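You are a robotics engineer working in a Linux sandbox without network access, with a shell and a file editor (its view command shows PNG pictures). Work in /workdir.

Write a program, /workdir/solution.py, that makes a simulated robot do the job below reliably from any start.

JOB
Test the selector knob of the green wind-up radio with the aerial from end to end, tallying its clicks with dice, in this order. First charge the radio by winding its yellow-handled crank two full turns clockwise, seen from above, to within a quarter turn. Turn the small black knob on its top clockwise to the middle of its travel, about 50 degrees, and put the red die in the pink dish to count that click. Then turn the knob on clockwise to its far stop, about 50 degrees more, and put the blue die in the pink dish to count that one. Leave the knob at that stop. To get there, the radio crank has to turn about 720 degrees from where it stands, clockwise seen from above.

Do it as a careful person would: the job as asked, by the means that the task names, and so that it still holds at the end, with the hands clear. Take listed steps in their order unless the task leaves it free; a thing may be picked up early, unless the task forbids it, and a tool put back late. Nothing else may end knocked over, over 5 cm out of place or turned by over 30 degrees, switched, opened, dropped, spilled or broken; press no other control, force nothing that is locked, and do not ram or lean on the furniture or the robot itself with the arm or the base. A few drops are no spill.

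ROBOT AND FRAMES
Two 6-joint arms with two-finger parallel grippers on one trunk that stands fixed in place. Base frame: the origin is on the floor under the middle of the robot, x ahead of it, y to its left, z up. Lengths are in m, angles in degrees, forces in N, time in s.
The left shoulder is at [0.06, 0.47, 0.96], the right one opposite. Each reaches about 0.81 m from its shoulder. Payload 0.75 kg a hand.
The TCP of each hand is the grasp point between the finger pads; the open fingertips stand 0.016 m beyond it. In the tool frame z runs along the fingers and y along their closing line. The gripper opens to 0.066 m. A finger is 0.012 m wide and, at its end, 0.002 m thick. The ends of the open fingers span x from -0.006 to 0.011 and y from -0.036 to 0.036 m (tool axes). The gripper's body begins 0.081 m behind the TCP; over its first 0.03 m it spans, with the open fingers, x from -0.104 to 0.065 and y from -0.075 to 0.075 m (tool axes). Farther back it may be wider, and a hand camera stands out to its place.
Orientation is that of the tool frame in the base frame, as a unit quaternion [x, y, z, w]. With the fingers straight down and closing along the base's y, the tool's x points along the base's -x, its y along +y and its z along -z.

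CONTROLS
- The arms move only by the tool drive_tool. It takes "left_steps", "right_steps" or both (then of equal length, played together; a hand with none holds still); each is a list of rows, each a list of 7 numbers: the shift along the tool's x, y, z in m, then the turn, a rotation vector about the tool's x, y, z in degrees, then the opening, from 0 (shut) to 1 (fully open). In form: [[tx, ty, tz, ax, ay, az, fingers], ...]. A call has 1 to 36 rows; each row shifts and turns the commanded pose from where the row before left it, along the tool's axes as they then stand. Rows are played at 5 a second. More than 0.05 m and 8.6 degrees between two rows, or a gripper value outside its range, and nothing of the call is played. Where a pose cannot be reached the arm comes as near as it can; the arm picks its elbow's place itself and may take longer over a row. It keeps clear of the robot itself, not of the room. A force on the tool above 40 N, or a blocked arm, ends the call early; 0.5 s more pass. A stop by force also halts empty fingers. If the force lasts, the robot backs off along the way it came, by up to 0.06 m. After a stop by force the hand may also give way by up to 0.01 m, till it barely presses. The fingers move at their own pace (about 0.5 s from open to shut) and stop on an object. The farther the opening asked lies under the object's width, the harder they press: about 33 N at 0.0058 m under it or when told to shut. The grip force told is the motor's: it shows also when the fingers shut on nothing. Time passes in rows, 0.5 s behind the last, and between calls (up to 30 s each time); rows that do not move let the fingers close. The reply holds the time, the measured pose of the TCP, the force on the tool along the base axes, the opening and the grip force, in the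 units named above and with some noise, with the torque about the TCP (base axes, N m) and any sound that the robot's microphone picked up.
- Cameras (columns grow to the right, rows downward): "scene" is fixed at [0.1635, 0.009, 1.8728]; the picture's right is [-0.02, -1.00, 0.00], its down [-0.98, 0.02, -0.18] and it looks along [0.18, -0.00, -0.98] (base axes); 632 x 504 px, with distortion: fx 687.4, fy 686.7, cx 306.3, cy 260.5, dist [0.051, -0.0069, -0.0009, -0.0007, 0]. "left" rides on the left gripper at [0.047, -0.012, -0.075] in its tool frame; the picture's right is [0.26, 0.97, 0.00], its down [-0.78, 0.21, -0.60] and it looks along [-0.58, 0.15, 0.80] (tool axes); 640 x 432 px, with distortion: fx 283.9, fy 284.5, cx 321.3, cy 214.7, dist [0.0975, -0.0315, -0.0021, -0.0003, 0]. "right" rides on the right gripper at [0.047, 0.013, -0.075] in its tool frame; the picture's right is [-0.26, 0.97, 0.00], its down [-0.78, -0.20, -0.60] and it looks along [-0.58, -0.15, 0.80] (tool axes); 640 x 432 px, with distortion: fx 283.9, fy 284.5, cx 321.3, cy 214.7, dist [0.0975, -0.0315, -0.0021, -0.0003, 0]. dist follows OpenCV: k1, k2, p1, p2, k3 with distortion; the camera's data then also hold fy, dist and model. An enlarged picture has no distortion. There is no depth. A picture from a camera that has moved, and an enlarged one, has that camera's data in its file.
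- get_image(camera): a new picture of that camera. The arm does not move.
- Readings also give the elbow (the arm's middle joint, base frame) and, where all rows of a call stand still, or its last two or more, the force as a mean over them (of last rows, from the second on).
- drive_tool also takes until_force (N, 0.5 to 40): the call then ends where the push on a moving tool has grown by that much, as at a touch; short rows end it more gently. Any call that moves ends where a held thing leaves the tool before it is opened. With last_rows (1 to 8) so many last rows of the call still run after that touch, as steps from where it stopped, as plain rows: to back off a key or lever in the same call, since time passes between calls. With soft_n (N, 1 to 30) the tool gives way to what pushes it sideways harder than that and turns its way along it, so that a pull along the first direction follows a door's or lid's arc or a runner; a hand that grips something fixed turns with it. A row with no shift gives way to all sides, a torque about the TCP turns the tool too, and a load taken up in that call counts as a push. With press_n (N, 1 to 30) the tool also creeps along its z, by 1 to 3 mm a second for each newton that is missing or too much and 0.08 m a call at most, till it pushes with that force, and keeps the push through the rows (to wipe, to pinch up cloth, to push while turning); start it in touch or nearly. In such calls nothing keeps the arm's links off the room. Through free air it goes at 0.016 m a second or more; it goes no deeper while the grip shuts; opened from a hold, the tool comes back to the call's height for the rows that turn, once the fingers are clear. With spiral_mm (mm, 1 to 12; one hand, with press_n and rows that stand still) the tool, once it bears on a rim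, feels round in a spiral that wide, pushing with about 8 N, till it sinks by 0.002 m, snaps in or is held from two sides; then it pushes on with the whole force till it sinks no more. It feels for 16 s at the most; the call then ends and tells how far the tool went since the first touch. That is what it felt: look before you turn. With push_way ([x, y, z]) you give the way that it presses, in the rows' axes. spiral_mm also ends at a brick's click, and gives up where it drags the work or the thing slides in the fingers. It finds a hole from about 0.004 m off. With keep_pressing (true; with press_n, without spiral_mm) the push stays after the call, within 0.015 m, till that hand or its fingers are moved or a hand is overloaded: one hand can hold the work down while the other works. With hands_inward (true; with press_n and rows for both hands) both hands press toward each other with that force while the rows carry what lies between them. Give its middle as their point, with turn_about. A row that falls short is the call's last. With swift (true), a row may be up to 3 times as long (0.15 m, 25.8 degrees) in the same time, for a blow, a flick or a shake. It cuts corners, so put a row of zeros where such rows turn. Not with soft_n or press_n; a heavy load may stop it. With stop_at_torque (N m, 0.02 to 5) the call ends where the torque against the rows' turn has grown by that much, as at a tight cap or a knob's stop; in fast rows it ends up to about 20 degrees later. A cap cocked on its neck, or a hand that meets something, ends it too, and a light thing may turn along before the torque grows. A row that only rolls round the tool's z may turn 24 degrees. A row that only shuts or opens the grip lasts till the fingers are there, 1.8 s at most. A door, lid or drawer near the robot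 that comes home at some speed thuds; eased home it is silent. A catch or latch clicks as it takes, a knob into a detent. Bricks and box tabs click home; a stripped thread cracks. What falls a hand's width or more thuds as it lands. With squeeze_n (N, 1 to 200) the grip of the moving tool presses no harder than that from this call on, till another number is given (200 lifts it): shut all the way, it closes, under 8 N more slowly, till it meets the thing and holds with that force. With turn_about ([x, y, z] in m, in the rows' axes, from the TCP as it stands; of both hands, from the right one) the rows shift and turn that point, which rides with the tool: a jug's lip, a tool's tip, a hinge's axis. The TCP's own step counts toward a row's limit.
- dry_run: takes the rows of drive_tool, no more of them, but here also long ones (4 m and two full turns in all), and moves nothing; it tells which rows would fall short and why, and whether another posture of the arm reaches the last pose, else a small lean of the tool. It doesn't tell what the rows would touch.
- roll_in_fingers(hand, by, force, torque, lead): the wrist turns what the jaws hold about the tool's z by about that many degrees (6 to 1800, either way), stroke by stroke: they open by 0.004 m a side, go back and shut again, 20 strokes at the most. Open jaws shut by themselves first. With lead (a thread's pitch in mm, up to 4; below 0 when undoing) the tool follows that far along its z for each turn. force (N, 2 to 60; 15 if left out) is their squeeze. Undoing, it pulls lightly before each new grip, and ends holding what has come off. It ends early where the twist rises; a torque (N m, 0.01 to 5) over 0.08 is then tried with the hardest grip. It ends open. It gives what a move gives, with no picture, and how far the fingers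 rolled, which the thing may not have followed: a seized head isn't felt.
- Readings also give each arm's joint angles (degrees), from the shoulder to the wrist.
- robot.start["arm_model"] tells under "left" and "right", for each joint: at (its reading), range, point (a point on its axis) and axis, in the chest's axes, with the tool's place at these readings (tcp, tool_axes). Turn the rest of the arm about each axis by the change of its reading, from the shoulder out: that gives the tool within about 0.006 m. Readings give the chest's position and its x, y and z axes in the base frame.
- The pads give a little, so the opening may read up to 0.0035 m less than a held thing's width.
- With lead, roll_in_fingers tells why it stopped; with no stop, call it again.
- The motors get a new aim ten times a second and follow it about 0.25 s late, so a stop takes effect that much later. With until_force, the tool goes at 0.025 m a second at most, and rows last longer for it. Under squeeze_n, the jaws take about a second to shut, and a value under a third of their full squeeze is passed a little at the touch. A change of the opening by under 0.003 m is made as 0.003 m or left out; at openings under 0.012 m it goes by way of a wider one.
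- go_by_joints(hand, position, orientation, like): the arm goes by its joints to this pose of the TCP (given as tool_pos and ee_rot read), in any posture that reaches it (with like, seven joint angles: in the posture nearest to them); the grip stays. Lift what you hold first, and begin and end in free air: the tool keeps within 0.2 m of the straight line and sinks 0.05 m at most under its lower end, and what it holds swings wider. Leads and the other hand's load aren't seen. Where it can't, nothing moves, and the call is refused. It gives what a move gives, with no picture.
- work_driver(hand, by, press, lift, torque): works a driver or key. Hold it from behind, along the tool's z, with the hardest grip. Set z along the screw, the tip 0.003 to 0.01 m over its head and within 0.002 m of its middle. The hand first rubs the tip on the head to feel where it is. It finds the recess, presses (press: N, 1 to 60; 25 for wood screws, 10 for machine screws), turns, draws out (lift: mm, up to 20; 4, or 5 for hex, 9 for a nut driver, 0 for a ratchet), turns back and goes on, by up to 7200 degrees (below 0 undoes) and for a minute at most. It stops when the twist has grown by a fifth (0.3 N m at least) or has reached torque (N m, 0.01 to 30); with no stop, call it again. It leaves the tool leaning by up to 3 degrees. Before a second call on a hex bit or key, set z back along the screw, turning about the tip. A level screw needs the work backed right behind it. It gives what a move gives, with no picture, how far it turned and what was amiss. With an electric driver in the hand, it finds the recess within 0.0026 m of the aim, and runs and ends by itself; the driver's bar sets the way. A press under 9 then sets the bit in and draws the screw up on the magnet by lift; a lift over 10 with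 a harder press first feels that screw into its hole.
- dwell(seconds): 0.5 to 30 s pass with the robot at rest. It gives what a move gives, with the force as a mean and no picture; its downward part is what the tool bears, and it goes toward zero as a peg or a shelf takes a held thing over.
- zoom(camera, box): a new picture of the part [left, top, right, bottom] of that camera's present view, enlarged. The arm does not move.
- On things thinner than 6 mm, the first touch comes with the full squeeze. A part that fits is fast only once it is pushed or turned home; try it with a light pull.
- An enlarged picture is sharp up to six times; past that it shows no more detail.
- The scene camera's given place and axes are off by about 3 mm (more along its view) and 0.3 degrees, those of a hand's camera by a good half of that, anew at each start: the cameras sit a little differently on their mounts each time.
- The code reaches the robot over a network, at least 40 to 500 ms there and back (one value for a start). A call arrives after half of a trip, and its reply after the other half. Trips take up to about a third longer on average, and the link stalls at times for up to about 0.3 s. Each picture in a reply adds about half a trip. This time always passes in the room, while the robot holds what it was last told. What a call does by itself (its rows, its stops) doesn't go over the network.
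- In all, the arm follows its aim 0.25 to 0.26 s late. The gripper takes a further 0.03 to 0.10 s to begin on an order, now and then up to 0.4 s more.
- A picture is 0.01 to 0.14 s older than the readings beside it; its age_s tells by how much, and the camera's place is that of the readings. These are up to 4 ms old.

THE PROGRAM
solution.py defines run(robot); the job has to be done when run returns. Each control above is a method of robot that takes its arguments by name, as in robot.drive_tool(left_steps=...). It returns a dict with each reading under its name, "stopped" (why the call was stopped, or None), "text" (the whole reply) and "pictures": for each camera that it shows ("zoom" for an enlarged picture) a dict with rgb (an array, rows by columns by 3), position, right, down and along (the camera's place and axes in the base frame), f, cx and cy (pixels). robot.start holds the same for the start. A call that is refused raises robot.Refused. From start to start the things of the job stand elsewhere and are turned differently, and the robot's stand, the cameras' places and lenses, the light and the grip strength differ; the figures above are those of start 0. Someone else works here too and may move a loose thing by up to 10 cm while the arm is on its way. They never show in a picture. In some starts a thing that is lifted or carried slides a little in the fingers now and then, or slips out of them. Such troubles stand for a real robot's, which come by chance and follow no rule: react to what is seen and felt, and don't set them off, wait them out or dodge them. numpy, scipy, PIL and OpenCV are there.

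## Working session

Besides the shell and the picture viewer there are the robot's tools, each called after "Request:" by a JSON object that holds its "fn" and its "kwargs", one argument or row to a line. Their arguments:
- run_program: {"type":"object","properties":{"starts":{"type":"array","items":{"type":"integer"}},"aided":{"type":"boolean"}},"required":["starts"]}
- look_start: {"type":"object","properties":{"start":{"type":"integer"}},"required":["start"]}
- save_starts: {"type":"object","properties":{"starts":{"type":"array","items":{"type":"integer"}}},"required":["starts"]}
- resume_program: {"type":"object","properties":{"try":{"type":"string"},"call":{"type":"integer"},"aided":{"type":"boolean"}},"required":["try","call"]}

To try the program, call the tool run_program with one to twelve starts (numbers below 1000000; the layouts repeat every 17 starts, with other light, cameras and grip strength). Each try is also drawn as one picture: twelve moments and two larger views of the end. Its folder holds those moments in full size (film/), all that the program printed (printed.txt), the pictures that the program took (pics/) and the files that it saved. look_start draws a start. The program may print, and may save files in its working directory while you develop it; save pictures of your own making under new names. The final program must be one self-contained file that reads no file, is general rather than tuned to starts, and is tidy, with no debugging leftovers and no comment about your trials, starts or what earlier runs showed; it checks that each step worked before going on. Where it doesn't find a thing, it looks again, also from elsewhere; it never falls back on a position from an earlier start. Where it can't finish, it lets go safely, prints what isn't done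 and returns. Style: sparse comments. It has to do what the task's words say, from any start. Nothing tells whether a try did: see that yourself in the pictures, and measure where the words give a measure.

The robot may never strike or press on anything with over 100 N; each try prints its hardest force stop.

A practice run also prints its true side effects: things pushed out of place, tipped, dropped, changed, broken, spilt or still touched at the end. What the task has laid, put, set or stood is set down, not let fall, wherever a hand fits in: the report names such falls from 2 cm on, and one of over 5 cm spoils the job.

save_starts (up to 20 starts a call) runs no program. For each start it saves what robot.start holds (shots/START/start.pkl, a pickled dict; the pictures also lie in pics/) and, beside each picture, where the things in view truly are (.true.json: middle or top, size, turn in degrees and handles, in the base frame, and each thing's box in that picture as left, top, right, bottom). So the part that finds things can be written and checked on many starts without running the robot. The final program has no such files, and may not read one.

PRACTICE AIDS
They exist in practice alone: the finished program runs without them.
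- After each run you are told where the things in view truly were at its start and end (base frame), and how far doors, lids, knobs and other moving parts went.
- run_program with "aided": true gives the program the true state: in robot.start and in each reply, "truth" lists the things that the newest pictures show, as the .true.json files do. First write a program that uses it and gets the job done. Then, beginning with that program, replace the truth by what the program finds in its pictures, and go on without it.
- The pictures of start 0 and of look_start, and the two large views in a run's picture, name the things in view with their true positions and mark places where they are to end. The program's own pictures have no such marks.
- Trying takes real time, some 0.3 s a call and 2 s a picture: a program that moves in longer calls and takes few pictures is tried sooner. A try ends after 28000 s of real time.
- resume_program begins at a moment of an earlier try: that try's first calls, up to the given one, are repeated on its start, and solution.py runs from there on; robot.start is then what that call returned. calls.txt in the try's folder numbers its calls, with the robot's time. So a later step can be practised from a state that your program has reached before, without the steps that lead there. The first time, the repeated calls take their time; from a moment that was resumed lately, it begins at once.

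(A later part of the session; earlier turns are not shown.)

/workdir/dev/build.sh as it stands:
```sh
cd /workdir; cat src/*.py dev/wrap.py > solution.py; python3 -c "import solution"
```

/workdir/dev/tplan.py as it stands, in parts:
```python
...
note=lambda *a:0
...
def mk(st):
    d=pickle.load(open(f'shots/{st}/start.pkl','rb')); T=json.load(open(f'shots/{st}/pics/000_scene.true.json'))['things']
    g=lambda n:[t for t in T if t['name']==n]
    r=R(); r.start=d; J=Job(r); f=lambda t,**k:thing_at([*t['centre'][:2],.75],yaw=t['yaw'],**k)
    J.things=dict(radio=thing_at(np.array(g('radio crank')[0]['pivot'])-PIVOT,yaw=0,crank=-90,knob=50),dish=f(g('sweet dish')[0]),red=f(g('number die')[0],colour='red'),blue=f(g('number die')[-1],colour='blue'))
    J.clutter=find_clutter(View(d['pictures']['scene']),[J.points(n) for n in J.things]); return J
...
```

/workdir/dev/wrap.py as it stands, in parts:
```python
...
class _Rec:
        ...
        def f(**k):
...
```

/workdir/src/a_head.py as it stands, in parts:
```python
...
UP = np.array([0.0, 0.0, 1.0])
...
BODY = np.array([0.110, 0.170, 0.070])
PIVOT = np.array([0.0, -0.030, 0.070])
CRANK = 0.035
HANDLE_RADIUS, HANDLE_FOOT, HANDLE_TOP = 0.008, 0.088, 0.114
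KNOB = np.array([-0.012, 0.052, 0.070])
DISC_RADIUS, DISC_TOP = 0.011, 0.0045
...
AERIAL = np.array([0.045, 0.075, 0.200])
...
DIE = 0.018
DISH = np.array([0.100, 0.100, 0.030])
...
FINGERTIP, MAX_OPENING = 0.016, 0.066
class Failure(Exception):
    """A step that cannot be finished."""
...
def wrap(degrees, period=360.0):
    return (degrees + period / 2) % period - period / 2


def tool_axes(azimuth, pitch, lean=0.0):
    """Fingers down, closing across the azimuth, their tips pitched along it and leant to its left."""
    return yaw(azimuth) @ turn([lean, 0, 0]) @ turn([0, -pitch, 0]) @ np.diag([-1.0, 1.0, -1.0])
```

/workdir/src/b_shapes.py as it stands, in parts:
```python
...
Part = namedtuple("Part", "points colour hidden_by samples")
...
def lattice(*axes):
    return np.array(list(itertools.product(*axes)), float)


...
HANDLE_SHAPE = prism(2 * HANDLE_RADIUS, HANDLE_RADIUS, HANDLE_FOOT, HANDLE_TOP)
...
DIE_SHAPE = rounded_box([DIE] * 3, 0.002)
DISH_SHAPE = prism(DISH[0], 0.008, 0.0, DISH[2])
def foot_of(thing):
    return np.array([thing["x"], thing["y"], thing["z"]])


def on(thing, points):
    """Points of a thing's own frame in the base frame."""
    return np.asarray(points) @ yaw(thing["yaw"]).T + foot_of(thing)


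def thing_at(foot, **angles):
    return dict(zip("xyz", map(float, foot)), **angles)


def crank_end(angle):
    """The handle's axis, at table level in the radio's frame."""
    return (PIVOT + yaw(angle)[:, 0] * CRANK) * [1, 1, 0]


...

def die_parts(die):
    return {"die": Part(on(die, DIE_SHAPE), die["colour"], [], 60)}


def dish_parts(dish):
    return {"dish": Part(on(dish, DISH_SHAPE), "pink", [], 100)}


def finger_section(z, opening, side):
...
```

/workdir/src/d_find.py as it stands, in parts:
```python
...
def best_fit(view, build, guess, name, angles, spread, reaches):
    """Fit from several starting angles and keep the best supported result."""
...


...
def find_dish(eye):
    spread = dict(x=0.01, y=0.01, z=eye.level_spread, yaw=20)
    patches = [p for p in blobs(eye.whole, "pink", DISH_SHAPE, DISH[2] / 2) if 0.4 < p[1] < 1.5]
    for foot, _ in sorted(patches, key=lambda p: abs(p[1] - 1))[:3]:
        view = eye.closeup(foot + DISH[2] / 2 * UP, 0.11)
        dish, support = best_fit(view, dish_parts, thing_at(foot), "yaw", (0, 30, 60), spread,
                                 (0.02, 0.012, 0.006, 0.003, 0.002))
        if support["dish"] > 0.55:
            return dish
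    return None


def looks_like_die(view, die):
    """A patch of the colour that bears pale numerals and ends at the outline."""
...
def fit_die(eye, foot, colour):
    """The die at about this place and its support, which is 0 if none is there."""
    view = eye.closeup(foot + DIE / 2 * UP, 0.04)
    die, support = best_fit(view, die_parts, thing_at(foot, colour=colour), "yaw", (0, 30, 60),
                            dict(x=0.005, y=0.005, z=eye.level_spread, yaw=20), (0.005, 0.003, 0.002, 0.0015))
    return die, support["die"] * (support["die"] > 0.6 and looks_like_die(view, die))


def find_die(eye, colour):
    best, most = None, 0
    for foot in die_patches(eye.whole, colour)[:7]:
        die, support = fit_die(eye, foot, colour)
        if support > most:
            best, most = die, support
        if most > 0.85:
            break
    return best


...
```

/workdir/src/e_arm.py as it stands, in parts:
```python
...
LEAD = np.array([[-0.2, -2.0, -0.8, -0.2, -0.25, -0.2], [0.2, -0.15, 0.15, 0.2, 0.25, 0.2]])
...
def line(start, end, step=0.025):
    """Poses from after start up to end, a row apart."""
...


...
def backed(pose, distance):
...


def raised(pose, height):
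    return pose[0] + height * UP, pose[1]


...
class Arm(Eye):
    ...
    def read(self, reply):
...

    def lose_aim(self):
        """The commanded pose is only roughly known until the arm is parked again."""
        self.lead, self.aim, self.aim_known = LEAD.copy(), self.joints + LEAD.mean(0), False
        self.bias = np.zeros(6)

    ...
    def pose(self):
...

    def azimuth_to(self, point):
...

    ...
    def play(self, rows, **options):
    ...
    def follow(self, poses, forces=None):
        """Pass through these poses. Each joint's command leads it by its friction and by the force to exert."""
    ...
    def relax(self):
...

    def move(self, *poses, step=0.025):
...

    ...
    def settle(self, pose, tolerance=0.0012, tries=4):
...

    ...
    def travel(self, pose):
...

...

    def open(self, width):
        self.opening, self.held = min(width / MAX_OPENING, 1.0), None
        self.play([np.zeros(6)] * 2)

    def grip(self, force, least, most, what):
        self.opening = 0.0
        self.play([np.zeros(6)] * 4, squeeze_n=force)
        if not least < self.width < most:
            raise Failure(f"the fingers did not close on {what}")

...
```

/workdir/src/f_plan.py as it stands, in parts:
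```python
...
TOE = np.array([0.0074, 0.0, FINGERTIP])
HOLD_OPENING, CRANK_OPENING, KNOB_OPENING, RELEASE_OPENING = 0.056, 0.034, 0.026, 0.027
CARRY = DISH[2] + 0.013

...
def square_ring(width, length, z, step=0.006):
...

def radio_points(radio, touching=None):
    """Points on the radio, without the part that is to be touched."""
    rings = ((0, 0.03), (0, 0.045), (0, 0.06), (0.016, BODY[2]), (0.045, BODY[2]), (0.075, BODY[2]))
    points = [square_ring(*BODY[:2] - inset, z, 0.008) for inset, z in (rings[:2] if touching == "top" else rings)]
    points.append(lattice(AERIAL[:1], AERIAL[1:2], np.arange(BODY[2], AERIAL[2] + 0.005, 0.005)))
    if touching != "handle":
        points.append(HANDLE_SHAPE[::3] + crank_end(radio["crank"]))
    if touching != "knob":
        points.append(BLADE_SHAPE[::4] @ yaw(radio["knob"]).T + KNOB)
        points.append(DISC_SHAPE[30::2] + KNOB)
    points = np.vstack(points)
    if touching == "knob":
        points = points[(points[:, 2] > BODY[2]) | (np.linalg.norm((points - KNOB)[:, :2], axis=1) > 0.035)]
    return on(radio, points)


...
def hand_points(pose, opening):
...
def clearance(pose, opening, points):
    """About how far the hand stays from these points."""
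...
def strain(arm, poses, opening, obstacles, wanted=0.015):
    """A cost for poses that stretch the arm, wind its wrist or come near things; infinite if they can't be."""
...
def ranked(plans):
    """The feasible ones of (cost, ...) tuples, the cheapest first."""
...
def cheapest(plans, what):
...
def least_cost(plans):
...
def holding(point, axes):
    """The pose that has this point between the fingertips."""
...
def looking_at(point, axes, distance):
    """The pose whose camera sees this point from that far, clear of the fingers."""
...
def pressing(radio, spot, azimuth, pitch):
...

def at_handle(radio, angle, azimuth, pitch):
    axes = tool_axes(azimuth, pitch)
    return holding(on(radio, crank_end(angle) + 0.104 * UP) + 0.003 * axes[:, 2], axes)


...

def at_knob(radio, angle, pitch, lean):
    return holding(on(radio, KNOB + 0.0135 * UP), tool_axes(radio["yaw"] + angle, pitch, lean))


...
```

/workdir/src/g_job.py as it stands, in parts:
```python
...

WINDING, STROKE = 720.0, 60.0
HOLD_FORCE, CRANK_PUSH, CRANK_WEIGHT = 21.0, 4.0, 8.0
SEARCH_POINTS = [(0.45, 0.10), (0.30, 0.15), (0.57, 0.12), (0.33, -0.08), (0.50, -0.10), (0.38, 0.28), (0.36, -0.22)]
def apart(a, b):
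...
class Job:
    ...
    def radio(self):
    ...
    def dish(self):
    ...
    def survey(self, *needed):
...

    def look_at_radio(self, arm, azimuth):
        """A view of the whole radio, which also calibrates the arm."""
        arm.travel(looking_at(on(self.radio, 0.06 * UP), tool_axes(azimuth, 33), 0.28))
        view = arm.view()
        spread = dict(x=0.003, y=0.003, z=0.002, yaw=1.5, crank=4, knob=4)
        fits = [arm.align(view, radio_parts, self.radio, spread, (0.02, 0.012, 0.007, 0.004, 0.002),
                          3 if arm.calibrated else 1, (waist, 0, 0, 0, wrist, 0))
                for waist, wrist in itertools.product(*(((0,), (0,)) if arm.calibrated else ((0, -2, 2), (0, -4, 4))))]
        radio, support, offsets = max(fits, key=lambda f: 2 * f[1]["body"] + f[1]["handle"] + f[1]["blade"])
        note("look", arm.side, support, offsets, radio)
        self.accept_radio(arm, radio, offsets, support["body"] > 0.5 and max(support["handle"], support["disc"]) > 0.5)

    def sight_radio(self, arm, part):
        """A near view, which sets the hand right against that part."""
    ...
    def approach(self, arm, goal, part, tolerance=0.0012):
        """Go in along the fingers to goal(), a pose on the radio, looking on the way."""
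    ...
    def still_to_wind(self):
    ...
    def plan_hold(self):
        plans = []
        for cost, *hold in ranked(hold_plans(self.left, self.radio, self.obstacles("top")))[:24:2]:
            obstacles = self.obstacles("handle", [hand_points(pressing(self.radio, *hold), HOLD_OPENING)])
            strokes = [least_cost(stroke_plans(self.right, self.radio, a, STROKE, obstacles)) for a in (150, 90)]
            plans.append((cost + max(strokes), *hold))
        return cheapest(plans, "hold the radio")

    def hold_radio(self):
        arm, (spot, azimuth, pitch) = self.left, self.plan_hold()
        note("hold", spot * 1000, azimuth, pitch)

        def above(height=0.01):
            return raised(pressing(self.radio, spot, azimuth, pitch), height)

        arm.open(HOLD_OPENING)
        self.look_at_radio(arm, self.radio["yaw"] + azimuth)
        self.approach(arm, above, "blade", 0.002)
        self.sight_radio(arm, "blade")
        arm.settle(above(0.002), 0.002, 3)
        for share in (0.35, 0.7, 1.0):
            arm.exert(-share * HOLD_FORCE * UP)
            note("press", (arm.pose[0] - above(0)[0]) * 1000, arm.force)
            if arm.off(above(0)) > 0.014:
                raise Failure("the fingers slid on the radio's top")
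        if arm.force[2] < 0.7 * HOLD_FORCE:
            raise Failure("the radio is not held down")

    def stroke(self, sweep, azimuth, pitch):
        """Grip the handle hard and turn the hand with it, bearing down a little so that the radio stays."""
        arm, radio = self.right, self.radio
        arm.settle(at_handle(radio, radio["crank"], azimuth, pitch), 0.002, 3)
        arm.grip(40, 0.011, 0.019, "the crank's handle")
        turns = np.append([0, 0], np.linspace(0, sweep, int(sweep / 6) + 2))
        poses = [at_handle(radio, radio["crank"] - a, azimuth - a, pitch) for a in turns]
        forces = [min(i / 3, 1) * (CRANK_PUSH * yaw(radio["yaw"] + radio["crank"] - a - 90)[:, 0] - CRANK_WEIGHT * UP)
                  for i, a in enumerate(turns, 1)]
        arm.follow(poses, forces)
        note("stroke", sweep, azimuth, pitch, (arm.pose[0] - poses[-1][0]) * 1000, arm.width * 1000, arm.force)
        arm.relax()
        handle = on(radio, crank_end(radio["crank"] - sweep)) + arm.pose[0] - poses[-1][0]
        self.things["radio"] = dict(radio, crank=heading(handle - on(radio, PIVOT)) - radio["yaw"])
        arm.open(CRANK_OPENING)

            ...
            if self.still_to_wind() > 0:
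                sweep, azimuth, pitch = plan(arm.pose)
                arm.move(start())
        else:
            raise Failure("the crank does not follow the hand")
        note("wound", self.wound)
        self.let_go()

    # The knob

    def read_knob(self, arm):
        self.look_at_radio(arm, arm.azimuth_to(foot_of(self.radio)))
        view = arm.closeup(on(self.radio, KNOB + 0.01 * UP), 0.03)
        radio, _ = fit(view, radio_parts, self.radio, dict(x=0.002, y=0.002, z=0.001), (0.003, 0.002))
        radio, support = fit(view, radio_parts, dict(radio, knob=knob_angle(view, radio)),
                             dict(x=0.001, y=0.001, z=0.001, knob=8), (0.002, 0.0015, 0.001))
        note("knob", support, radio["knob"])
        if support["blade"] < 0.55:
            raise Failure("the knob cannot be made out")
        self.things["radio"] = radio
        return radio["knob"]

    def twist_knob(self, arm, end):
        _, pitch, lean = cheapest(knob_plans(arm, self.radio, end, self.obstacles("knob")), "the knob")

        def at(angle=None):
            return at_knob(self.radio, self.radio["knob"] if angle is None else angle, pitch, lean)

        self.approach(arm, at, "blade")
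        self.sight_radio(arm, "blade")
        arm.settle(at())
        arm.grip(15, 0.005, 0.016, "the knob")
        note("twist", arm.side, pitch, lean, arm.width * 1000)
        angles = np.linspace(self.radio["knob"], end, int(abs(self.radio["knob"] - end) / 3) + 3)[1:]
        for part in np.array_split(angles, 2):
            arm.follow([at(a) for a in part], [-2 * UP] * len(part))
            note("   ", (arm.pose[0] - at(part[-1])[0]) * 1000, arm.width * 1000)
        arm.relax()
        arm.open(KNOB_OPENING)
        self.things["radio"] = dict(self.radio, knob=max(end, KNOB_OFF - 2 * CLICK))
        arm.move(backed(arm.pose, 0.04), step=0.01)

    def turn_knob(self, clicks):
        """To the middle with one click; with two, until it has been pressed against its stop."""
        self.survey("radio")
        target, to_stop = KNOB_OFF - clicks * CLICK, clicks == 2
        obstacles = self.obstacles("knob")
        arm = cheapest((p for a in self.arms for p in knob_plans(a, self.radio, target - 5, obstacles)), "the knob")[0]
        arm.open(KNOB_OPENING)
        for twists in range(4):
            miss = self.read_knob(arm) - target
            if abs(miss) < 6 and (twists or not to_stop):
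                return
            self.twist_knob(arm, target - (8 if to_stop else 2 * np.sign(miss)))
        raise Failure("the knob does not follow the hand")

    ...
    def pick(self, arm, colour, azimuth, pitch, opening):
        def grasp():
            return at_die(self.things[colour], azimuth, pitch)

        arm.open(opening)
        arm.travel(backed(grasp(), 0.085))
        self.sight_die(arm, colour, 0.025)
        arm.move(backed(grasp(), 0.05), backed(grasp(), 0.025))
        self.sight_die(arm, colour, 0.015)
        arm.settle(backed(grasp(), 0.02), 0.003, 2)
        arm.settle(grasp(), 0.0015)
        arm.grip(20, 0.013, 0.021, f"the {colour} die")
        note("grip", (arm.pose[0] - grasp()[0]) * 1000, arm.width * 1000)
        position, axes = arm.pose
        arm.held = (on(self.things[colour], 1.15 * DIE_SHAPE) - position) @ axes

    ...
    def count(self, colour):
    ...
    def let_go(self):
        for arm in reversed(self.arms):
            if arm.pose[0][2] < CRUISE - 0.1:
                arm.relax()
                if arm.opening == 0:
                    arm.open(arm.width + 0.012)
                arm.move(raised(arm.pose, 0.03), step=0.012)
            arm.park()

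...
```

```bash
cd /workdir && cp -r src /tmp/src_v1 && python3 - <<'E'
import re
def sub(f,a,b,n=1):
    s=open(f).read(); assert s.count(a)>=1,(f,a); open(f,'w').write(s.replace(a,b) if n==0 else s.replace(a,b,n))
def between(f,a,b,new):
    s=open(f).read(); i=s.index(a); j=s.index(b,i); open(f,'w').write(s[:i]+new+s[j:])
A,B,C,D,E_,F,G=['src/'+n for n in('a_head.py','b_shapes.py','c_fit.py','d_find.py','e_arm.py','f_plan.py','g_job.py')]
sub(A,'CRANK = 0.035\n','CRANK = 0.035\nBAR_LENGTH, BAR_WIDTH, BAR_HEIGHT = 0.051, 0.010, 0.085\n')
sub(B,'''def die_parts(die):
    return {"die": Part(on(die, DIE_SHAPE), die["colour"], [], 60)}
''','''def die_parts(die):
    return {"die": Part(on(die, DIE_SHAPE), die["colour"], [], 60)}


def die_top_parts(die):
    """Glare can wash out all of a die but its top."""
    return {"die": Part(on(die, DIE_SHAPE[DIE_SHAPE[:, 2] > DIE / 2]), die["colour"], [], 60)}
''')
sub(B,'Part(on(dish, DISH_SHAPE), "pink"','Part(on(dish, DISH_SHAPE * [dish["size"], dish["size"], 1]), "pink"')
sub(D,'spread = dict(x=0.01, y=0.01, z=eye.level_spread, yaw=20)\n    patches','spread = dict(x=0.01, y=0.01, z=eye.level_spread, yaw=20, size=0.02)\n    patches')
sub(D,'thing_at(foot), "yaw"','thing_at(foot, size=1.0), "yaw"')
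sub(D,'support["dish"] > 0.55','support["dish"] > 0.45')
between(D,'    die, support = best_fit(view, die_parts','\n\ndef find_die','''    spread = dict(x=0.005, y=0.005, z=eye.level_spread, yaw=20)
    die, support = max((best_fit(view, build, thing_at(foot, colour=colour), "yaw", (0, 30, 60), spread,
                                 (0.005, 0.003, 0.002, 0.0015)) for build in (die_parts, die_top_parts)),
                       key=lambda result: result[1]["die"])
    return die, support["die"] * (support["die"] > 0.55 and looks_like_die(view, die))
''')
sub(B,'def thing_at(foot, **angles):\n    return dict(zip("xyz", map(float, foot)), **angles)','def thing_at(foot, **more):\n    return dict(zip("xyz", map(float, foot)), **more)')
# arm
sub(E_,'''        self.lead, self.aim, self.aim_known = LEAD.copy(), self.joints + LEAD.mean(0), False
''','''        self.lead, self.aim, self.aim_known = LEAD.copy(), self.joints + LEAD.min(0).clip(0) + LEAD.max(0).clip(None, 0), False
''')
sub(E_,'LEAD.copy(), self.joints + LEAD.min(0).clip(0) + LEAD.max(0).clip(None, 0), False','LEAD.copy(), self.joints + np.clip(0, *LEAD), False')
sub(E_,'''        self.play([np.zeros(6)] * 4, squeeze_n=force)
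''','''        # A thing that settles between the pads may stop the call; the width tells whether it is held.
        for _ in range(2):
            with suppress(Failure):
                self.play([np.zeros(6)] * 4, squeeze_n=force)
                break
''')
sub(E_,'''    def open(self, width):
        self.opening, self.held = min(width / MAX_OPENING, 1.0), None
        self.play([np.zeros(6)] * 2)
''','''    def open_on_the_way(self, width):
        self.opening, self.held = min(width / MAX_OPENING, 1.0), None

    def open(self, width):
        self.open_on_the_way(width)
        self.play([np.zeros(6)] * 2)
''')
# plans
sub(F,'HOLD_OPENING, CRANK_OPENING, KNOB_OPENING, RELEASE_OPENING = 0.056, 0.034, 0.026, 0.027\nCARRY = DISH[2] + 0.013',
 'HOLD_OPENING, KNOB_OPENING, RELEASE_OPENING = 0.056, 0.026, 0.027\nCRANK_OPENINGS = (0.036, MAX_OPENING)\nOVER_CRANK, CARRY = 0.042, DISH[2] + 0.013')
between(F,'    points = [square_ring(*BODY[:2] - inset','    if touching != "knob":','''    rings = rings[:2] if touching in ("top", "crank") else rings
    points = [square_ring(*BODY[:2] - inset, z, 0.008) for inset, z in rings]
    points.append(lattice(AERIAL[:1], AERIAL[1:2], np.arange(BODY[2], AERIAL[2] + 0.005, 0.005)))
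    if touching != "crank":
        points.append(HANDLE_SHAPE[::3] + crank_end(radio["crank"]))
''')
between(F,'def at_handle(','def at_knob(','''def at_crank(radio, angle, side, pitch):
    """The pose on the middle of the crank's bar: across it for sides 0 and 2, on its ends for 1 and 3."""
    axes = tool_axes(radio["yaw"] + angle + 90 * side, pitch)
    middle = (crank_end(angle) + PIVOT * [1, 1, 0]) / 2 + BAR_HEIGHT * UP
    return holding(on(radio, middle) + 0.0035 * axes[:, 2], axes)


def stroke_plans(arm, radio, most, obstacles, coming_from=None):
    """Ways to turn the hand about the crank's axis, long ones preferred."""
    angle, facing = radio["crank"], arm.azimuth_to(on(radio, PIVOT))
    for side, pitch, end in itertools.product(range(4), (15, 22, 29, 36), range(-50, 1, 10)):
        swing = wrap(radio["yaw"] + angle + 90 * side - facing)
        sweep = min(swing - end, most)
        if sweep >= min(25, most) and swing < 85:
            poses = [at_crank(radio, angle - a, side, pitch) for a in np.linspace(0, sweep, 5)]
            high = [raised(pose, OVER_CRANK) for pose in poses]
            high += line(coming_from, high[0])[2::3] if coming_from else []
            cost = strain(arm, poses + high, CRANK_OPENINGS[side % 2], obstacles, 0.022)
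            yield cost + ((pitch - 20) / 20) ** 2 + (max(min(most, 90) - sweep, 0) / 40) ** 2, sweep, side, pitch


''')
# job
sub(G,'WINDING, STROKE = 720.0, 60.0\nHOLD_FORCE, CRANK_PUSH, CRANK_WEIGHT = 21.0, 4.0, 8.0','WINDING = 720.0\nHOLD_FORCE, CRANK_WEIGHT = 20.0, 6.0')
sub(G,'''        arm.travel(looking_at(on(self.radio, 0.06 * UP), tool_axes(azimuth, 33), 0.28))
''','''        arm.open_on_the_way(MAX_OPENING)
        arm.travel(looking_at(on(self.radio, point), tool_axes(azimuth, 33), 0.28))
''')
sub(G,'def look_at_radio(self, arm, azimuth):','def look_at_radio(self, arm, azimuth, point=0.06 * UP):')
between(G,'            obstacles = self.obstacles("handle", [hand_points(pressing','        return cheapest(plans, "hold','''            obstacles = self.obstacles("crank", [hand_points(pressing(self.radio, *hold), HOLD_OPENING)])
            facing = self.right.azimuth_to(on(self.radio, PIVOT)) - self.radio["yaw"]
            strokes = [least_cost(stroke_plans(self.right, dict(self.radio, crank=facing + a), 90, obstacles))
                       for a in (45, 135)]
            plans.append((cost + max(strokes), *hold))
''')
sub(G,'[:24:2]','[:24:3]')
sub(G,'''        arm.open(HOLD_OPENING)
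        self.look_at_radio(arm, self.radio["yaw"] + azimuth)
''','''        self.look_at_radio(arm, self.radio["yaw"] + azimuth)
        arm.open_on_the_way(HOLD_OPENING)
''')
between(G,'    def stroke(self','    # The knob','''    def stroke(self, sweep, side, pitch):
        """Twist the crank by its bar, which does not shove the radio as a push on the handle does."""
        arm, opening, width = self.right, CRANK_OPENINGS[side % 2], (BAR_WIDTH, BAR_LENGTH)[side % 2]

        def at(turned=0.0):
            return at_crank(self.radio, self.radio["crank"] - turned, side, pitch)

        arm.open_on_the_way(opening)
        arm.move(raised(at(), OVER_CRANK))
        self.sight_radio(arm, "handle")
        arm.settle(raised(at(), OVER_CRANK - 0.005), 0.006, 2)
        arm.move(raised(at(), 0.01), step=0.015)
        arm.settle(at(), 0.002, 3)
        arm.grip(40, width - 0.004, width + 0.008, "the crank")
        poses = [at(turned) for turned in np.linspace(0, sweep, int(sweep / 6) + 2)]
        arm.follow(poses, [-min(i / 3, 1) * CRANK_WEIGHT * UP for i in range(1, len(poses) + 1)])
        note("stroke", sweep, side, pitch, (arm.pose[0] - poses[-1][0]) * 1000, arm.width * 1000, arm.force, arm.aim[5] - arm.joints[5])
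        self.things["radio"] = dict(self.radio, crank=self.radio["crank"] - sweep + 4)
        arm.relax()
        arm.open(opening)
        arm.move(raised(arm.pose, OVER_CRANK), step=0.015)
        self.sight_radio(arm, "handle")

    def wind(self):
        self.survey("radio")
        if self.still_to_wind() < 25:
            return
        self.hold_radio()
        arm, held_at = self.right, self.radio
        self.look_at_radio(arm, arm.azimuth_to(foot_of(self.radio)) + 15)
        for _ in range(20):
            rest = self.still_to_wind()
            if rest < 15:
                note("wound", self.wound)
                return self.let_go()
            if apart(foot_of(self.radio), foot_of(held_at)) > 0.02 or abs(self.radio["yaw"] - held_at["yaw"]) > 10:
                raise Failure("the radio slid from under the hand that holds it")
            obstacles = self.obstacles("crank", [hand_points(self.left.pose, HOLD_OPENING)])
            self.stroke(*cheapest(stroke_plans(arm, self.radio, min(rest + 4, 105), obstacles, arm.pose), "the crank"))
        raise Failure("the crank does not follow the hand")

''')
sub(G,'self.look_at_radio(arm, arm.azimuth_to(foot_of(self.radio)))\n        view','self.look_at_radio(arm, arm.azimuth_to(on(self.radio, KNOB)), KNOB * [0.7, 0.7, 1.1])\n        view')
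sub(G,'''        self.approach(arm, at, "blade")
''','''        arm.open_on_the_way(KNOB_OPENING)
        self.approach(arm, at, "blade")
''')
sub(G,'''        arm.open(KNOB_OPENING)
        for twists''','''        for twists''')
sub(G,'        arm.open(opening)\n        arm.travel(backed(grasp()','        arm.open_on_the_way(opening)\n        arm.travel(backed(grasp()')
sub(G,'''arm.open(arm.width + 0.012)
                arm.move(raised(arm.pose, 0.03), step=0.012)''','''arm.open(arm.width + 0.016)
                arm.move(raised(arm.pose, OVER_CRANK), step=0.012)''')
E
cat dev/tplan.py; sh dev/build.sh
```

```text
exec(open('dev/load.py').read())
note=lambda *a:0
class R: pass
def mk(st):
    d=pickle.load(open(f'shots/{st}/start.pkl','rb')); T=json.load(open(f'shots/{st}/pics/000_scene.true.json'))['things']
    g=lambda n:[t for t in T if t['name']==n]
    r=R(); r.start=d; J=Job(r); f=lambda t,**k:thing_at([*t['centre'][:2],.75],yaw=t['yaw'],**k)
    J.things=dict(radio=thing_at(np.array(g('radio crank')[0]['pivot'])-PIVOT,yaw=0,crank=-90,knob=50),dish=f(g('sweet dish')[0]),red=f(g('number die')[0],colour='red'),blue=f(g('number die')[-1],colour='blue'))
    J.clutter=find_clutter(View(d['pictures']['scene']),[J.points(n) for n in J.things]); return J
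def one(st):
    J=mk(st); t0=time.time(); out=f'{st:2d} {foot_of(J.radio)[:2]}'
    h=J.plan_hold(); ob=J.obstacles('handle',[hand_points(pressing(J.radio,*h),HOLD_OPENING)])
    out+=f' hold {h[0][:2]*1000} {h[1]:.0f}/{h[2]} worst {max(least_cost(stroke_plans(J.right,J.radio,a,60,ob)) for a in range(0,360,30)):.1f}'
    for k,e in ((50,-2),(0,-58)):
        J.radio['knob']=k; c,a,p,l=ranked(p for a in J.arms for p in knob_plans(a,J.radio,e,J.obstacles('knob')))[0]; out+=f' k {c:.1f} {a.side[0]} {p}/{l}'
    for col in ('red','blue'):
        a,az,p,op=J.plan_pick(col); ob=J.obstacles(col); pc=[x[0] for x in pick_plans(a,J.things[col],ob) if x[2:]==(az,p,op)][0]
        c,spot,az2,p2=ranked(place_plans(a,J.dish,p,ob,J.dice_in_dish()))[0]
        cc=least_cost(carry_plans(a,raised(at_die(J.things[col],az,p),CARRY),raised(in_dish(J.dish,spot,az2,p2),CARRY),ob))
        out+=f' | {a.side[0]} {pc:.1f} {wrap(az):.0f}/{p}/{op*1000:.0f} > {c:.1f} {az2:.0f}/{p2} c{cc:.1f}'
        J.counted[col]=on(J.dish,spot)-foot_of(J.dish)+DISH_FLOOR*UP; del J.things[col]
    return out+f' {time.time()-t0:.0f}s'
if __name__=='__main__':
    import multiprocessing as mp
    for o in mp.Pool(4).map(one,range(17)): print(o)
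```

```bash
cd /workdir && python3 - <<'E'
s=open('dev/tplan.py').read()
s=s.replace("J.obstacles('handle',","J.obstacles('crank',").replace("stroke_plans(J.right,J.radio,a,60,ob)","stroke_plans(J.right,dict(J.radio,crank=a),105,ob)").replace("range(0,360,30)","range(0,180,15)").replace("dish=f(g('sweet dish')[0])","dish=f(g('sweet dish')[0],size=1)")
open('dev/tplan.py','w').write(s)
E
cat > dev/q.py <<'E'
exec(open('dev/tplan.py').read().split("def one")[0])
seen=set()
for st in range(17):
    J=mk(st); key=tuple(foot_of(J.radio).round(2))
    if key in seen: continue
    seen.add(key); t=time.time(); h=J.plan_hold(); print(st,key,h,time.time()-t)
    ob=J.obstacles('crank',[hand_points(pressing(J.radio,*h),HOLD_OPENING)]); r=dict(J.radio); rest=720
    while rest>15:
        t=time.time(); c,sw,side,p=ranked(stroke_plans(J.right,r,min(rest+4,105),ob))[0]
        gap=min(clearance(raised(at_crank(r,r['crank']-a,side,p),z),CRANK_OPENINGS[side%2],ob.known) for a in np.linspace(0,sw,10) for z in (0,OVER_CRANK))
        print(f'   c{c:.1f} sweep {sw:.0f} side {side} p{p} swing {wrap(r["crank"]+90*side-J.right.azimuth_to(on(r,PIVOT))):.0f} gap {gap*1000:.0f} {time.time()-t:.1f}s'); r['crank']-=sw-3; rest-=sw-3
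E
python3 dev/q.py
```

```text
0 (np.float64(0.55), np.float64(-0.1), np.float64(0.75)) (array([-0.01 ,  0.052,  0.07 ]), -62.180986101606074, 57) 1.0236563682556152
   c0.7 sweep 75 side 2 p29 swing 55 gap 23 0.1s
   c3.0 sweep 73 side 3 p36 swing 73 gap 15 0.1sTraceback (most recent call last):
  File "/workdir/dev/q.py", line 9, in <module>
    t=time.time(); c,sw,side,p=ranked(stroke_plans(J.right,r,min(rest+4,105),ob))[0]
                               ~~~~~~~~~~~~~~~~~~~~~~~~~~~~~~~~~~~~~~~~~~~~~~~~~~^^^
IndexError: list index out of range
```

```bash
cd /workdir && cat > dev/ed.py <<'E'
def sub(f,a,b,n=1):
    s=open(f).read(); assert s.count(a)>=1,(f,a); open(f,'w').write(s.replace(a,b) if n==0 else s.replace(a,b,n))
def between(f,a,b,new):
    s=open(f).read(); i=s.index(a); j=s.index(b,i); open(f,'w').write(s[:i]+new+s[j:])
A,B,C,D,E_,F,G=['/workdir/src/'+n for n in('a_head.py','b_shapes.py','c_fit.py','d_find.py','e_arm.py','f_plan.py','g_job.py')]
E
python3 - <<'E'
exec(open('/workdir/dev/ed.py').read())
between(F,'def stroke_plans(','def at_knob(','''def stroke_plans(arm, radio, obstacles, coming_from=None):
    """Ways to turn the hand about the crank's axis, each with room for a quarter turn up to its end."""
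    facing = arm.azimuth_to(on(radio, PIVOT))
    for pitch, end in itertools.product((15, 22, 29, 36), range(-50, -9, 8)):
        side, sweep = divmod(radio["yaw"] + radio["crank"] - facing - end - 15, 90)
        side, sweep = int(-side % 4), sweep + 15
        poses = [at_crank(radio, radio["crank"] - sweep + a, side, pitch) for a in np.linspace(max(sweep, 95), 0, 5)]
        high = [raised(pose, OVER_CRANK) for pose in poses]
        high += line(coming_from, high[0])[2::3] if coming_from else []
        cost = strain(arm, poses + high, CRANK_OPENINGS[side % 2], obstacles, 0.022)
        yield cost + ((pitch - 20) / 20) ** 2 - sweep / 200, sweep, side, pitch


''')
between(G,'            facing = self.right.azimuth_to','            plans.append((cost','''            strokes = [least_cost(stroke_plans(self.right, dict(self.radio, crank=a), obstacles)) for a in (0, 90)]
''')
sub(G,'''            self.stroke(*cheapest(stroke_plans(arm, self.radio, min(rest + 4, 105), obstacles, arm.pose), "the crank"))
''','''            sweep, side, pitch = cheapest(stroke_plans(arm, self.radio, obstacles, arm.pose), "the crank")
            self.stroke(min(sweep, rest + 4), side, pitch)
''')
sub('/workdir/dev/q.py','r,min(rest+4,105),ob','r,ob')
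sub('/workdir/dev/tplan.py','crank=a),105,ob','crank=a),ob')
E
python3 dev/q.py
```

```text
0 (np.float64(0.55), np.float64(-0.1), np.float64(0.75)) (array([-0.01 ,  0.052,  0.07 ]), -62.180986101606074, 57) 0.7188737392425537
   c1.2 sweep 15 side 1 p29 swing -35 gap 16 0.1s
   c1.7 sweep 77 side 2 p29 swing 43 gap 15 0.1s
   c4.6 sweep 77 side 3 p36 swing 59 gap 11 0.1s
   c3.6 sweep 101 side 0 p36 swing 75 gap 18 0.0s
   c3.0 sweep 101 side 1 p36 swing 67 gap 22 0.0s
   c1.2 sweep 19 side 1 p29 swing -31 gap 16 0.1s
   c1.7 sweep 77 side 2 p29 swing 43 gap 15 0.1s
   c4.6 sweep 77 side 3 p36 swing 59 gap 11 0.1s
   c3.6 sweep 101 side 0 p36 swing 75 gap 18 0.0s
   c3.0 sweep 101 side 1 p36 swing 67 gap 22 0.0s
1 (np.float64(0.5), np.float64(-0.05), np.float64(0.75)) (array([-0.016,  0.058,  0.07 ]), -62.468785651408666, 57) 0.8411998748779297
   c0.0 sweep 90 side 2 p22 swing 48 gap 20 0.1s
   c2.1 sweep 77 side 3 p29 swing 51 gap 13 0.1s
   c1.1 sweep 101 side 0 p29 swing 67 gap 22 0.1s
   c0.9 sweep 101 side 1 p36 swing 59 gap 22 0.0s
   c0.0 sweep 93 side 2 p22 swing 51 gap 20 0.1s
   c2.1 sweep 77 side 3 p29 swing 51 gap 13 0.1s
   c1.1 sweep 101 side 0 p29 swing 67 gap 22 0.1s
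   c0.9 sweep 101 side 1 p36 swing 59 gap 22 0.0s
4 (np.float64(0.5), np.float64(-0.1), np.float64(0.75)) (array([-0.01 ,  0.052,  0.07 ]), -75.30994663287325, 57) 1.0423777103424072
   c0.1 sweep 86 side 2 p22 swing 52 gap 24 0.1s
   c1.9 sweep 77 side 3 p22 swing 59 gap 13 0.1s
   c0.4 sweep 101 side 0 p29 swing 75 gap 23 0.1s
   c0.3 sweep 101 side 1 p29 swing 67 gap 23 0.1s
   c0.0 sweep 93 side 2 p22 swing 59 gap 24 0.1s
   c1.9 sweep 77 side 3 p22 swing 59 gap 13 0.1s
   c0.4 sweep 101 side 0 p29 swing 75 gap 23 0.1s
   c0.3 sweep 101 side 1 p29 swing 67 gap 23 0.1s
9 (np.float64(0.5), np.float64(-0.15), np.float64(0.75)) (array([-0.01 ,  0.044,  0.07 ]), -68.25286972589494, 57) 1.128237247467041
   c0.6 sweep 75 side 2 p22 swing 57 gap 19 0.1s
   c3.7 sweep 19 side 2 p22 swing -15 gap 9 0.1s
   c4.3 sweep 69 side 3 p36 swing 59 gap 10 0.1s
   c0.9 sweep 93 side 0 p29 swing 83 gap 19 0.1s
   c0.4 sweep 101 side 1 p22 swing 83 gap 24 0.1s
   c0.4 sweep 27 side 1 p22 swing -15 gap 20 0.1s
   c0.7 sweep 69 side 2 p22 swing 51 gap 19 0.1s
   c3.7 sweep 19 side 2 p22 swing -15 gap 9 0.1s
   c4.3 sweep 69 side 3 p36 swing 59 gap 10 0.1s
   c0.9 sweep 93 side 0 p29 swing 83 gap 19 0.1s
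   c0.4 sweep 101 side 1 p22 swing 83 gap 24 0.1s
   c0.4 sweep 27 side 1 p22 swing -15 gap 20 0.1s
```

```bash
cd /workdir && sed -i 's/CRANK_OPENINGS\[side % 2\], obstacles, 0.022)/CRANK_OPENINGS[side % 2], obstacles)/; s/- sweep \/ 200, sweep/- sweep \/ 100, sweep/' src/f_plan.py && python3 dev/q.py | cut -c1-60 | paste - - - | head -30; sh dev/build.sh
```

```text
0 (np.float64(0.55), np.float64(-0.1), np.float64(0.75)) (ar	   c0.1 sweep 89 side 2 p29 swing 55 gap 15 0.1s	   c2.4 sweep 77 side 3 p36 swing 59 gap 11 0.1s
   c2.7 sweep 101 side 0 p36 swing 75 gap 18 0.0s	   c1.6 sweep 27 side 0 p22 swing -23 gap 6 0.0s	   c-0.3 sweep 93 side 1 p29 swing 43 gap 16 0.0s
   c0.2 sweep 77 side 2 p29 swing 43 gap 15 0.1s	   c2.4 sweep 77 side 3 p36 swing 59 gap 11 0.1s	   c2.7 sweep 101 side 0 p36 swing 75 gap 18 0.0s
   c1.6 sweep 27 side 0 p22 swing -23 gap 6 0.0s	   c-0.3 sweep 93 side 1 p29 swing 43 gap 16 0.0s	1 (np.float64(0.5), np.float64(-0.05), np.float64(0.75)) (ar
   c0.3 sweep 82 side 2 p29 swing 48 gap 12 0.1s	   c2.9 sweep 69 side 3 p29 swing 59 gap 9 0.1s	   c3.4 sweep 101 side 0 p29 swing 83 gap 17 0.0s
   c1.3 sweep 19 side 0 p29 swing -15 gap 12 0.0s	   c0.4 sweep 101 side 1 p36 swing 59 gap 17 0.0s	   c0.3 sweep 85 side 2 p29 swing 51 gap 12 0.1s
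   c2.9 sweep 69 side 3 p29 swing 59 gap 9 0.1s	   c3.4 sweep 101 side 0 p29 swing 83 gap 17 0.0s	   c1.3 sweep 19 side 0 p29 swing -15 gap 12 0.0s
   c0.4 sweep 101 side 1 p36 swing 59 gap 17 0.0s	4 (np.float64(0.5), np.float64(-0.1), np.float64(0.75)) (arr	   c-0.2 sweep 78 side 2 p22 swing 52 gap 16 0.1s
   c1.6 sweep 77 side 3 p29 swing 67 gap 11 0.1s	   c0.4 sweep 101 side 0 p29 swing 83 gap 19 0.1s	   c0.5 sweep 101 side 1 p29 swing 75 gap 23 0.1s
   c-0.3 sweep 93 side 2 p22 swing 67 gap 16 0.1s	   c1.6 sweep 77 side 3 p29 swing 67 gap 11 0.1s	   c0.4 sweep 101 side 0 p29 swing 83 gap 19 0.1s
   c0.5 sweep 101 side 1 p29 swing 75 gap 23 0.1s	9 (np.float64(0.5), np.float64(-0.15), np.float64(0.75)) (ar	   c-0.2 sweep 83 side 2 p22 swing 57 gap 15 0.1s
   c2.0 sweep 77 side 3 p36 swing 67 gap 10 0.1s	   c0.0 sweep 101 side 0 p29 swing 83 gap 17 0.1s	   c-0.3 sweep 101 side 1 p22 swing 75 gap 23 0.1s
   c-0.3 sweep 93 side 2 p22 swing 67 gap 15 0.1s	   c2.0 sweep 77 side 3 p36 swing 67 gap 10 0.1s	   c0.0 sweep 101 side 0 p29 swing 83 gap 17 0.1s
   c-0.3 sweep 101 side 1 p22 swing 75 gap 23 0.1s		
```

Request:
{"fn": "run_program", "kwargs": {
  "starts": [0,9],
  "aided": true
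}}

```text
start 0: the program ran to its end; ended at 590 s after 288 calls; force stops 0; side effects: none; picture: runs/015_start0/film.png
truly, at the start (base frame, m): radio crank middle [0.55, -0.155, 0.843], turned to 0.0 degrees (shut 0.0, open 360.0); wind-up radio mode dial middle [0.538, -0.048, 0.829], turned to 0.0 degrees (shut 0.0, open 100.0); number die middle [0.35, 0.189, 0.759], turned 106.0 degrees; sweet dish middle [0.535, 0.149, 0.765], turned 172.0 degrees; number die middle [0.341, 0.103, 0.759], turned -44.0 degrees; tag printer print button middle [0.574, 0.252, 0.788], slid to -0.0 (shut 0.0, open 0.003); plastic drawer tag middle [0.52, 0.29, 0.753], turned -90.0 degrees; tag printer u button middle [0.602, 0.238, 0.788], slid to -0.0 (shut 0.0, open 0.003); tag printer t button middle [0.602, 0.267, 0.788], slid to -0.0 (shut 0.0, open 0.003); tag printer s button middle [0.602, 0.296, 0.788], slid to -0.0 (shut 0.0, open 0.003); plastic drawer tag middle [0.52, 0.37, 0.753], turned -90.0 degrees; tag printer clear button middle [0.574, 0.368, 0.788], slid to -0.0 (shut 0.0, open 0.003); tag printer r button middle [0.602, 0.325, 0.788], slid to -0.0 (shut 0.0, open 0.003); tag printer k button middle [0.628, 0.238, 0.788], slid to -0.0 (shut 0.0, open 0.003); tag printer g button middle [0.628, 0.267, 0.788], slid to -0.0 (shut 0.0, open 0.003); tag printer o button middle [0.602, 0.354, 0.788], slid to -0.0 (shut 0.0, open 0.003)
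truly, at the end (base frame, m): radio crank middle [0.539, -0.154, 0.843], turned to 721.2 degrees (shut 0.0, open 360.0); wind-up radio mode dial middle [0.538, -0.046, 0.829], turned to 99.9 degrees (shut 0.0, open 100.0); number die middle [0.554, 0.144, 0.763], turned 167.0 degrees; sweet dish middle [0.535, 0.149, 0.765], turned 173.0 degrees; number die middle [0.516, 0.15, 0.763], turned -14.0 degrees; tag printer print button middle [0.574, 0.252, 0.788], slid to -0.0 (shut 0.0, open 0.003); tag printer t button middle [0.602, 0.267, 0.788], slid to -0.0 (shut 0.0, open 0.003); counting coin bank zero button middle [0.695, 0.083, 0.851], slid to -0.0 (shut 0.0, open 0.003); tag printer s button middle [0.602, 0.296, 0.788], slid to -0.0 (shut 0.0, open 0.003); plastic drawer tag middle [0.52, 0.29, 0.753], turned -90.0 degrees; tag printer e button middle [0.628, 0.296, 0.788], slid to -0.0 (shut 0.0, open 0.003); tag printer r button middle [0.602, 0.325, 0.788], slid to -0.0 (shut 0.0, open 0.003); tag printer d button middle [0.628, 0.325, 0.788], slid to -0.0 (shut 0.0, open 0.003); counting coin bank middle [0.735, 0.12, 0.805], turned -90.0 degrees; tag printer battery cover middle [0.708, 0.265, 0.801], turned to -0.0 degrees (shut 0.0, open 110.0); tag printer o button middle [0.602, 0.354, 0.788], slid to -0.0 (shut 0.0, open 0.003)
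truly, parts that move: radio crank turns from 0 (shut) to 360 (open) degrees: 0 at the start, 0 to 721.2 on the way, 721.2 at the end; wind-up radio mode dial turns from 0 (shut) to 100 (open) degrees: 0 at the start, 0 to 100 on the way, 99.9 at the end; tag printer print button slides from 0 (shut) to 3 (open) mm: -0 at the start, -0 to -0 on the way, -0 at the end; tag printer u button slides from 0 (shut) to 3 (open) mm: -0 at the start, -0 to -0 on the way, -0 at the end; tag printer t button slides from 0 (shut) to 3 (open) mm: -0 at the start, -0 to -0 on the way, -0 at the end; tag printer s button slides from 0 (shut) to 3 (open) mm: -0 at the start, -0 to -0 on the way, -0 at the end; tag printer clear button slides from 0 (shut) to 3 (open) mm: -0 at the start, -0 to -0 on the way, -0 at the end; tag printer r button slides from 0 (shut) to 3 (open) mm: -0 at the start, -0 to -0 on the way, -0 at the end
Stopped, as a pose is out of the left arm's reach. Not done: take the hands clear.

start 9: the program ran to its end; ended at 503 s after 244 calls; force stops 0; side effects: none; picture: runs/015_start9/film.png
truly, at the start (base frame, m): radio crank middle [0.5, -0.205, 0.843], turned to 0.0 degrees (shut 0.0, open 360.0); wind-up radio mode dial middle [0.488, -0.098, 0.829], turned to 0.0 degrees (shut 0.0, open 100.0); number die middle [0.41, 0.139, 0.759], turned -46.0 degrees; sweet dish middle [0.399, 0.031, 0.765], turned -162.0 degrees; number die middle [0.396, -0.129, 0.759], turned -2.0 degrees; wind-up radio middle [0.5, -0.15, 0.85], turned -90.0 degrees; badge blank middle [0.485, -0.37, 0.753], turned 22.0 degrees; badge blank middle [0.485, -0.43, 0.753], turned -34.0 degrees; tag printer print button middle [0.524, 0.202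, 0.788], slid to -0.0 (shut 0.0, open 0.003); tag printer u button middle [0.552, 0.188, 0.788], slid to -0.0 (shut 0.0, open 0.003); counting coin bank zero button middle [0.645, 0.033, 0.851], slid to -0.0 (shut 0.0, open 0.003); tag printer t button middle [0.552, 0.217, 0.788], slid to -0.0 (shut 0.0, open 0.003); plastic drawer tag middle [0.47, 0.24, 0.753], turned -90.0 degrees; tag printer k button middle [0.578, 0.188, 0.788], slid to -0.0 (shut 0.0, open 0.003); badge blank middle [0.485, -0.49, 0.753], turned -19.0 degrees; tag printer s button middle [0.552, 0.246, 0.788], slid to -0.0 (shut 0.0, open 0.003)
truly, at the end (base frame, m): radio crank middle [0.498, -0.206, 0.843], turned to 720.3 degrees (shut 0.0, open 360.0); wind-up radio mode dial middle [0.491, -0.098, 0.829], turned to 100.0 degrees (shut 0.0, open 100.0); number die middle [0.402, 0.011, 0.763], turned -74.0 degrees; sweet dish middle [0.399, 0.031, 0.765], turned -162.0 degrees; number die middle [0.393, 0.046, 0.763], turned 97.0 degrees; pencil cup middle [0.565, 0.65, 0.79], turned 0.0 degrees; battery tester test button middle [0.527, 0.51, 0.778], slid to -0.0 (shut 0.0, open 0.003); battery tester middle [0.565, 0.51, 0.767], turned -90.0 degrees
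truly, parts that move: radio crank turns from 0 (shut) to 360 (open) degrees: 0 at the start, -1.3 to 720.3 on the way, 720.3 at the end; wind-up radio mode dial turns from 0 (shut) to 100 (open) degrees: 0 at the start, 0 to 100 on the way, 100 at the end; tag printer print button slides from 0 (shut) to 3 (open) mm: -0 at the start, -0 to -0 on the way, -0 at the end; tag printer u button slides from 0 (shut) to 3 (open) mm: -0 at the start, -0 to -0 on the way, -0 at the end; counting coin bank zero button slides from 0 (shut) to 3 (open) mm: -0 at the start, -0 to -0 on the way, -0 at the end; tag printer t button slides from 0 (shut) to 3 (open) mm: -0 at the start, -0 to -0 on the way, -0 at the end; tag printer k button slides from 0 (shut) to 3 (open) mm: -0 at the start, -0 to -0 on the way, -0 at the end; tag printer s button slides from 0 (shut) to 3 (open) mm: -0 at the start, -0 to -0 on the way, -0 at the end
Done.
```

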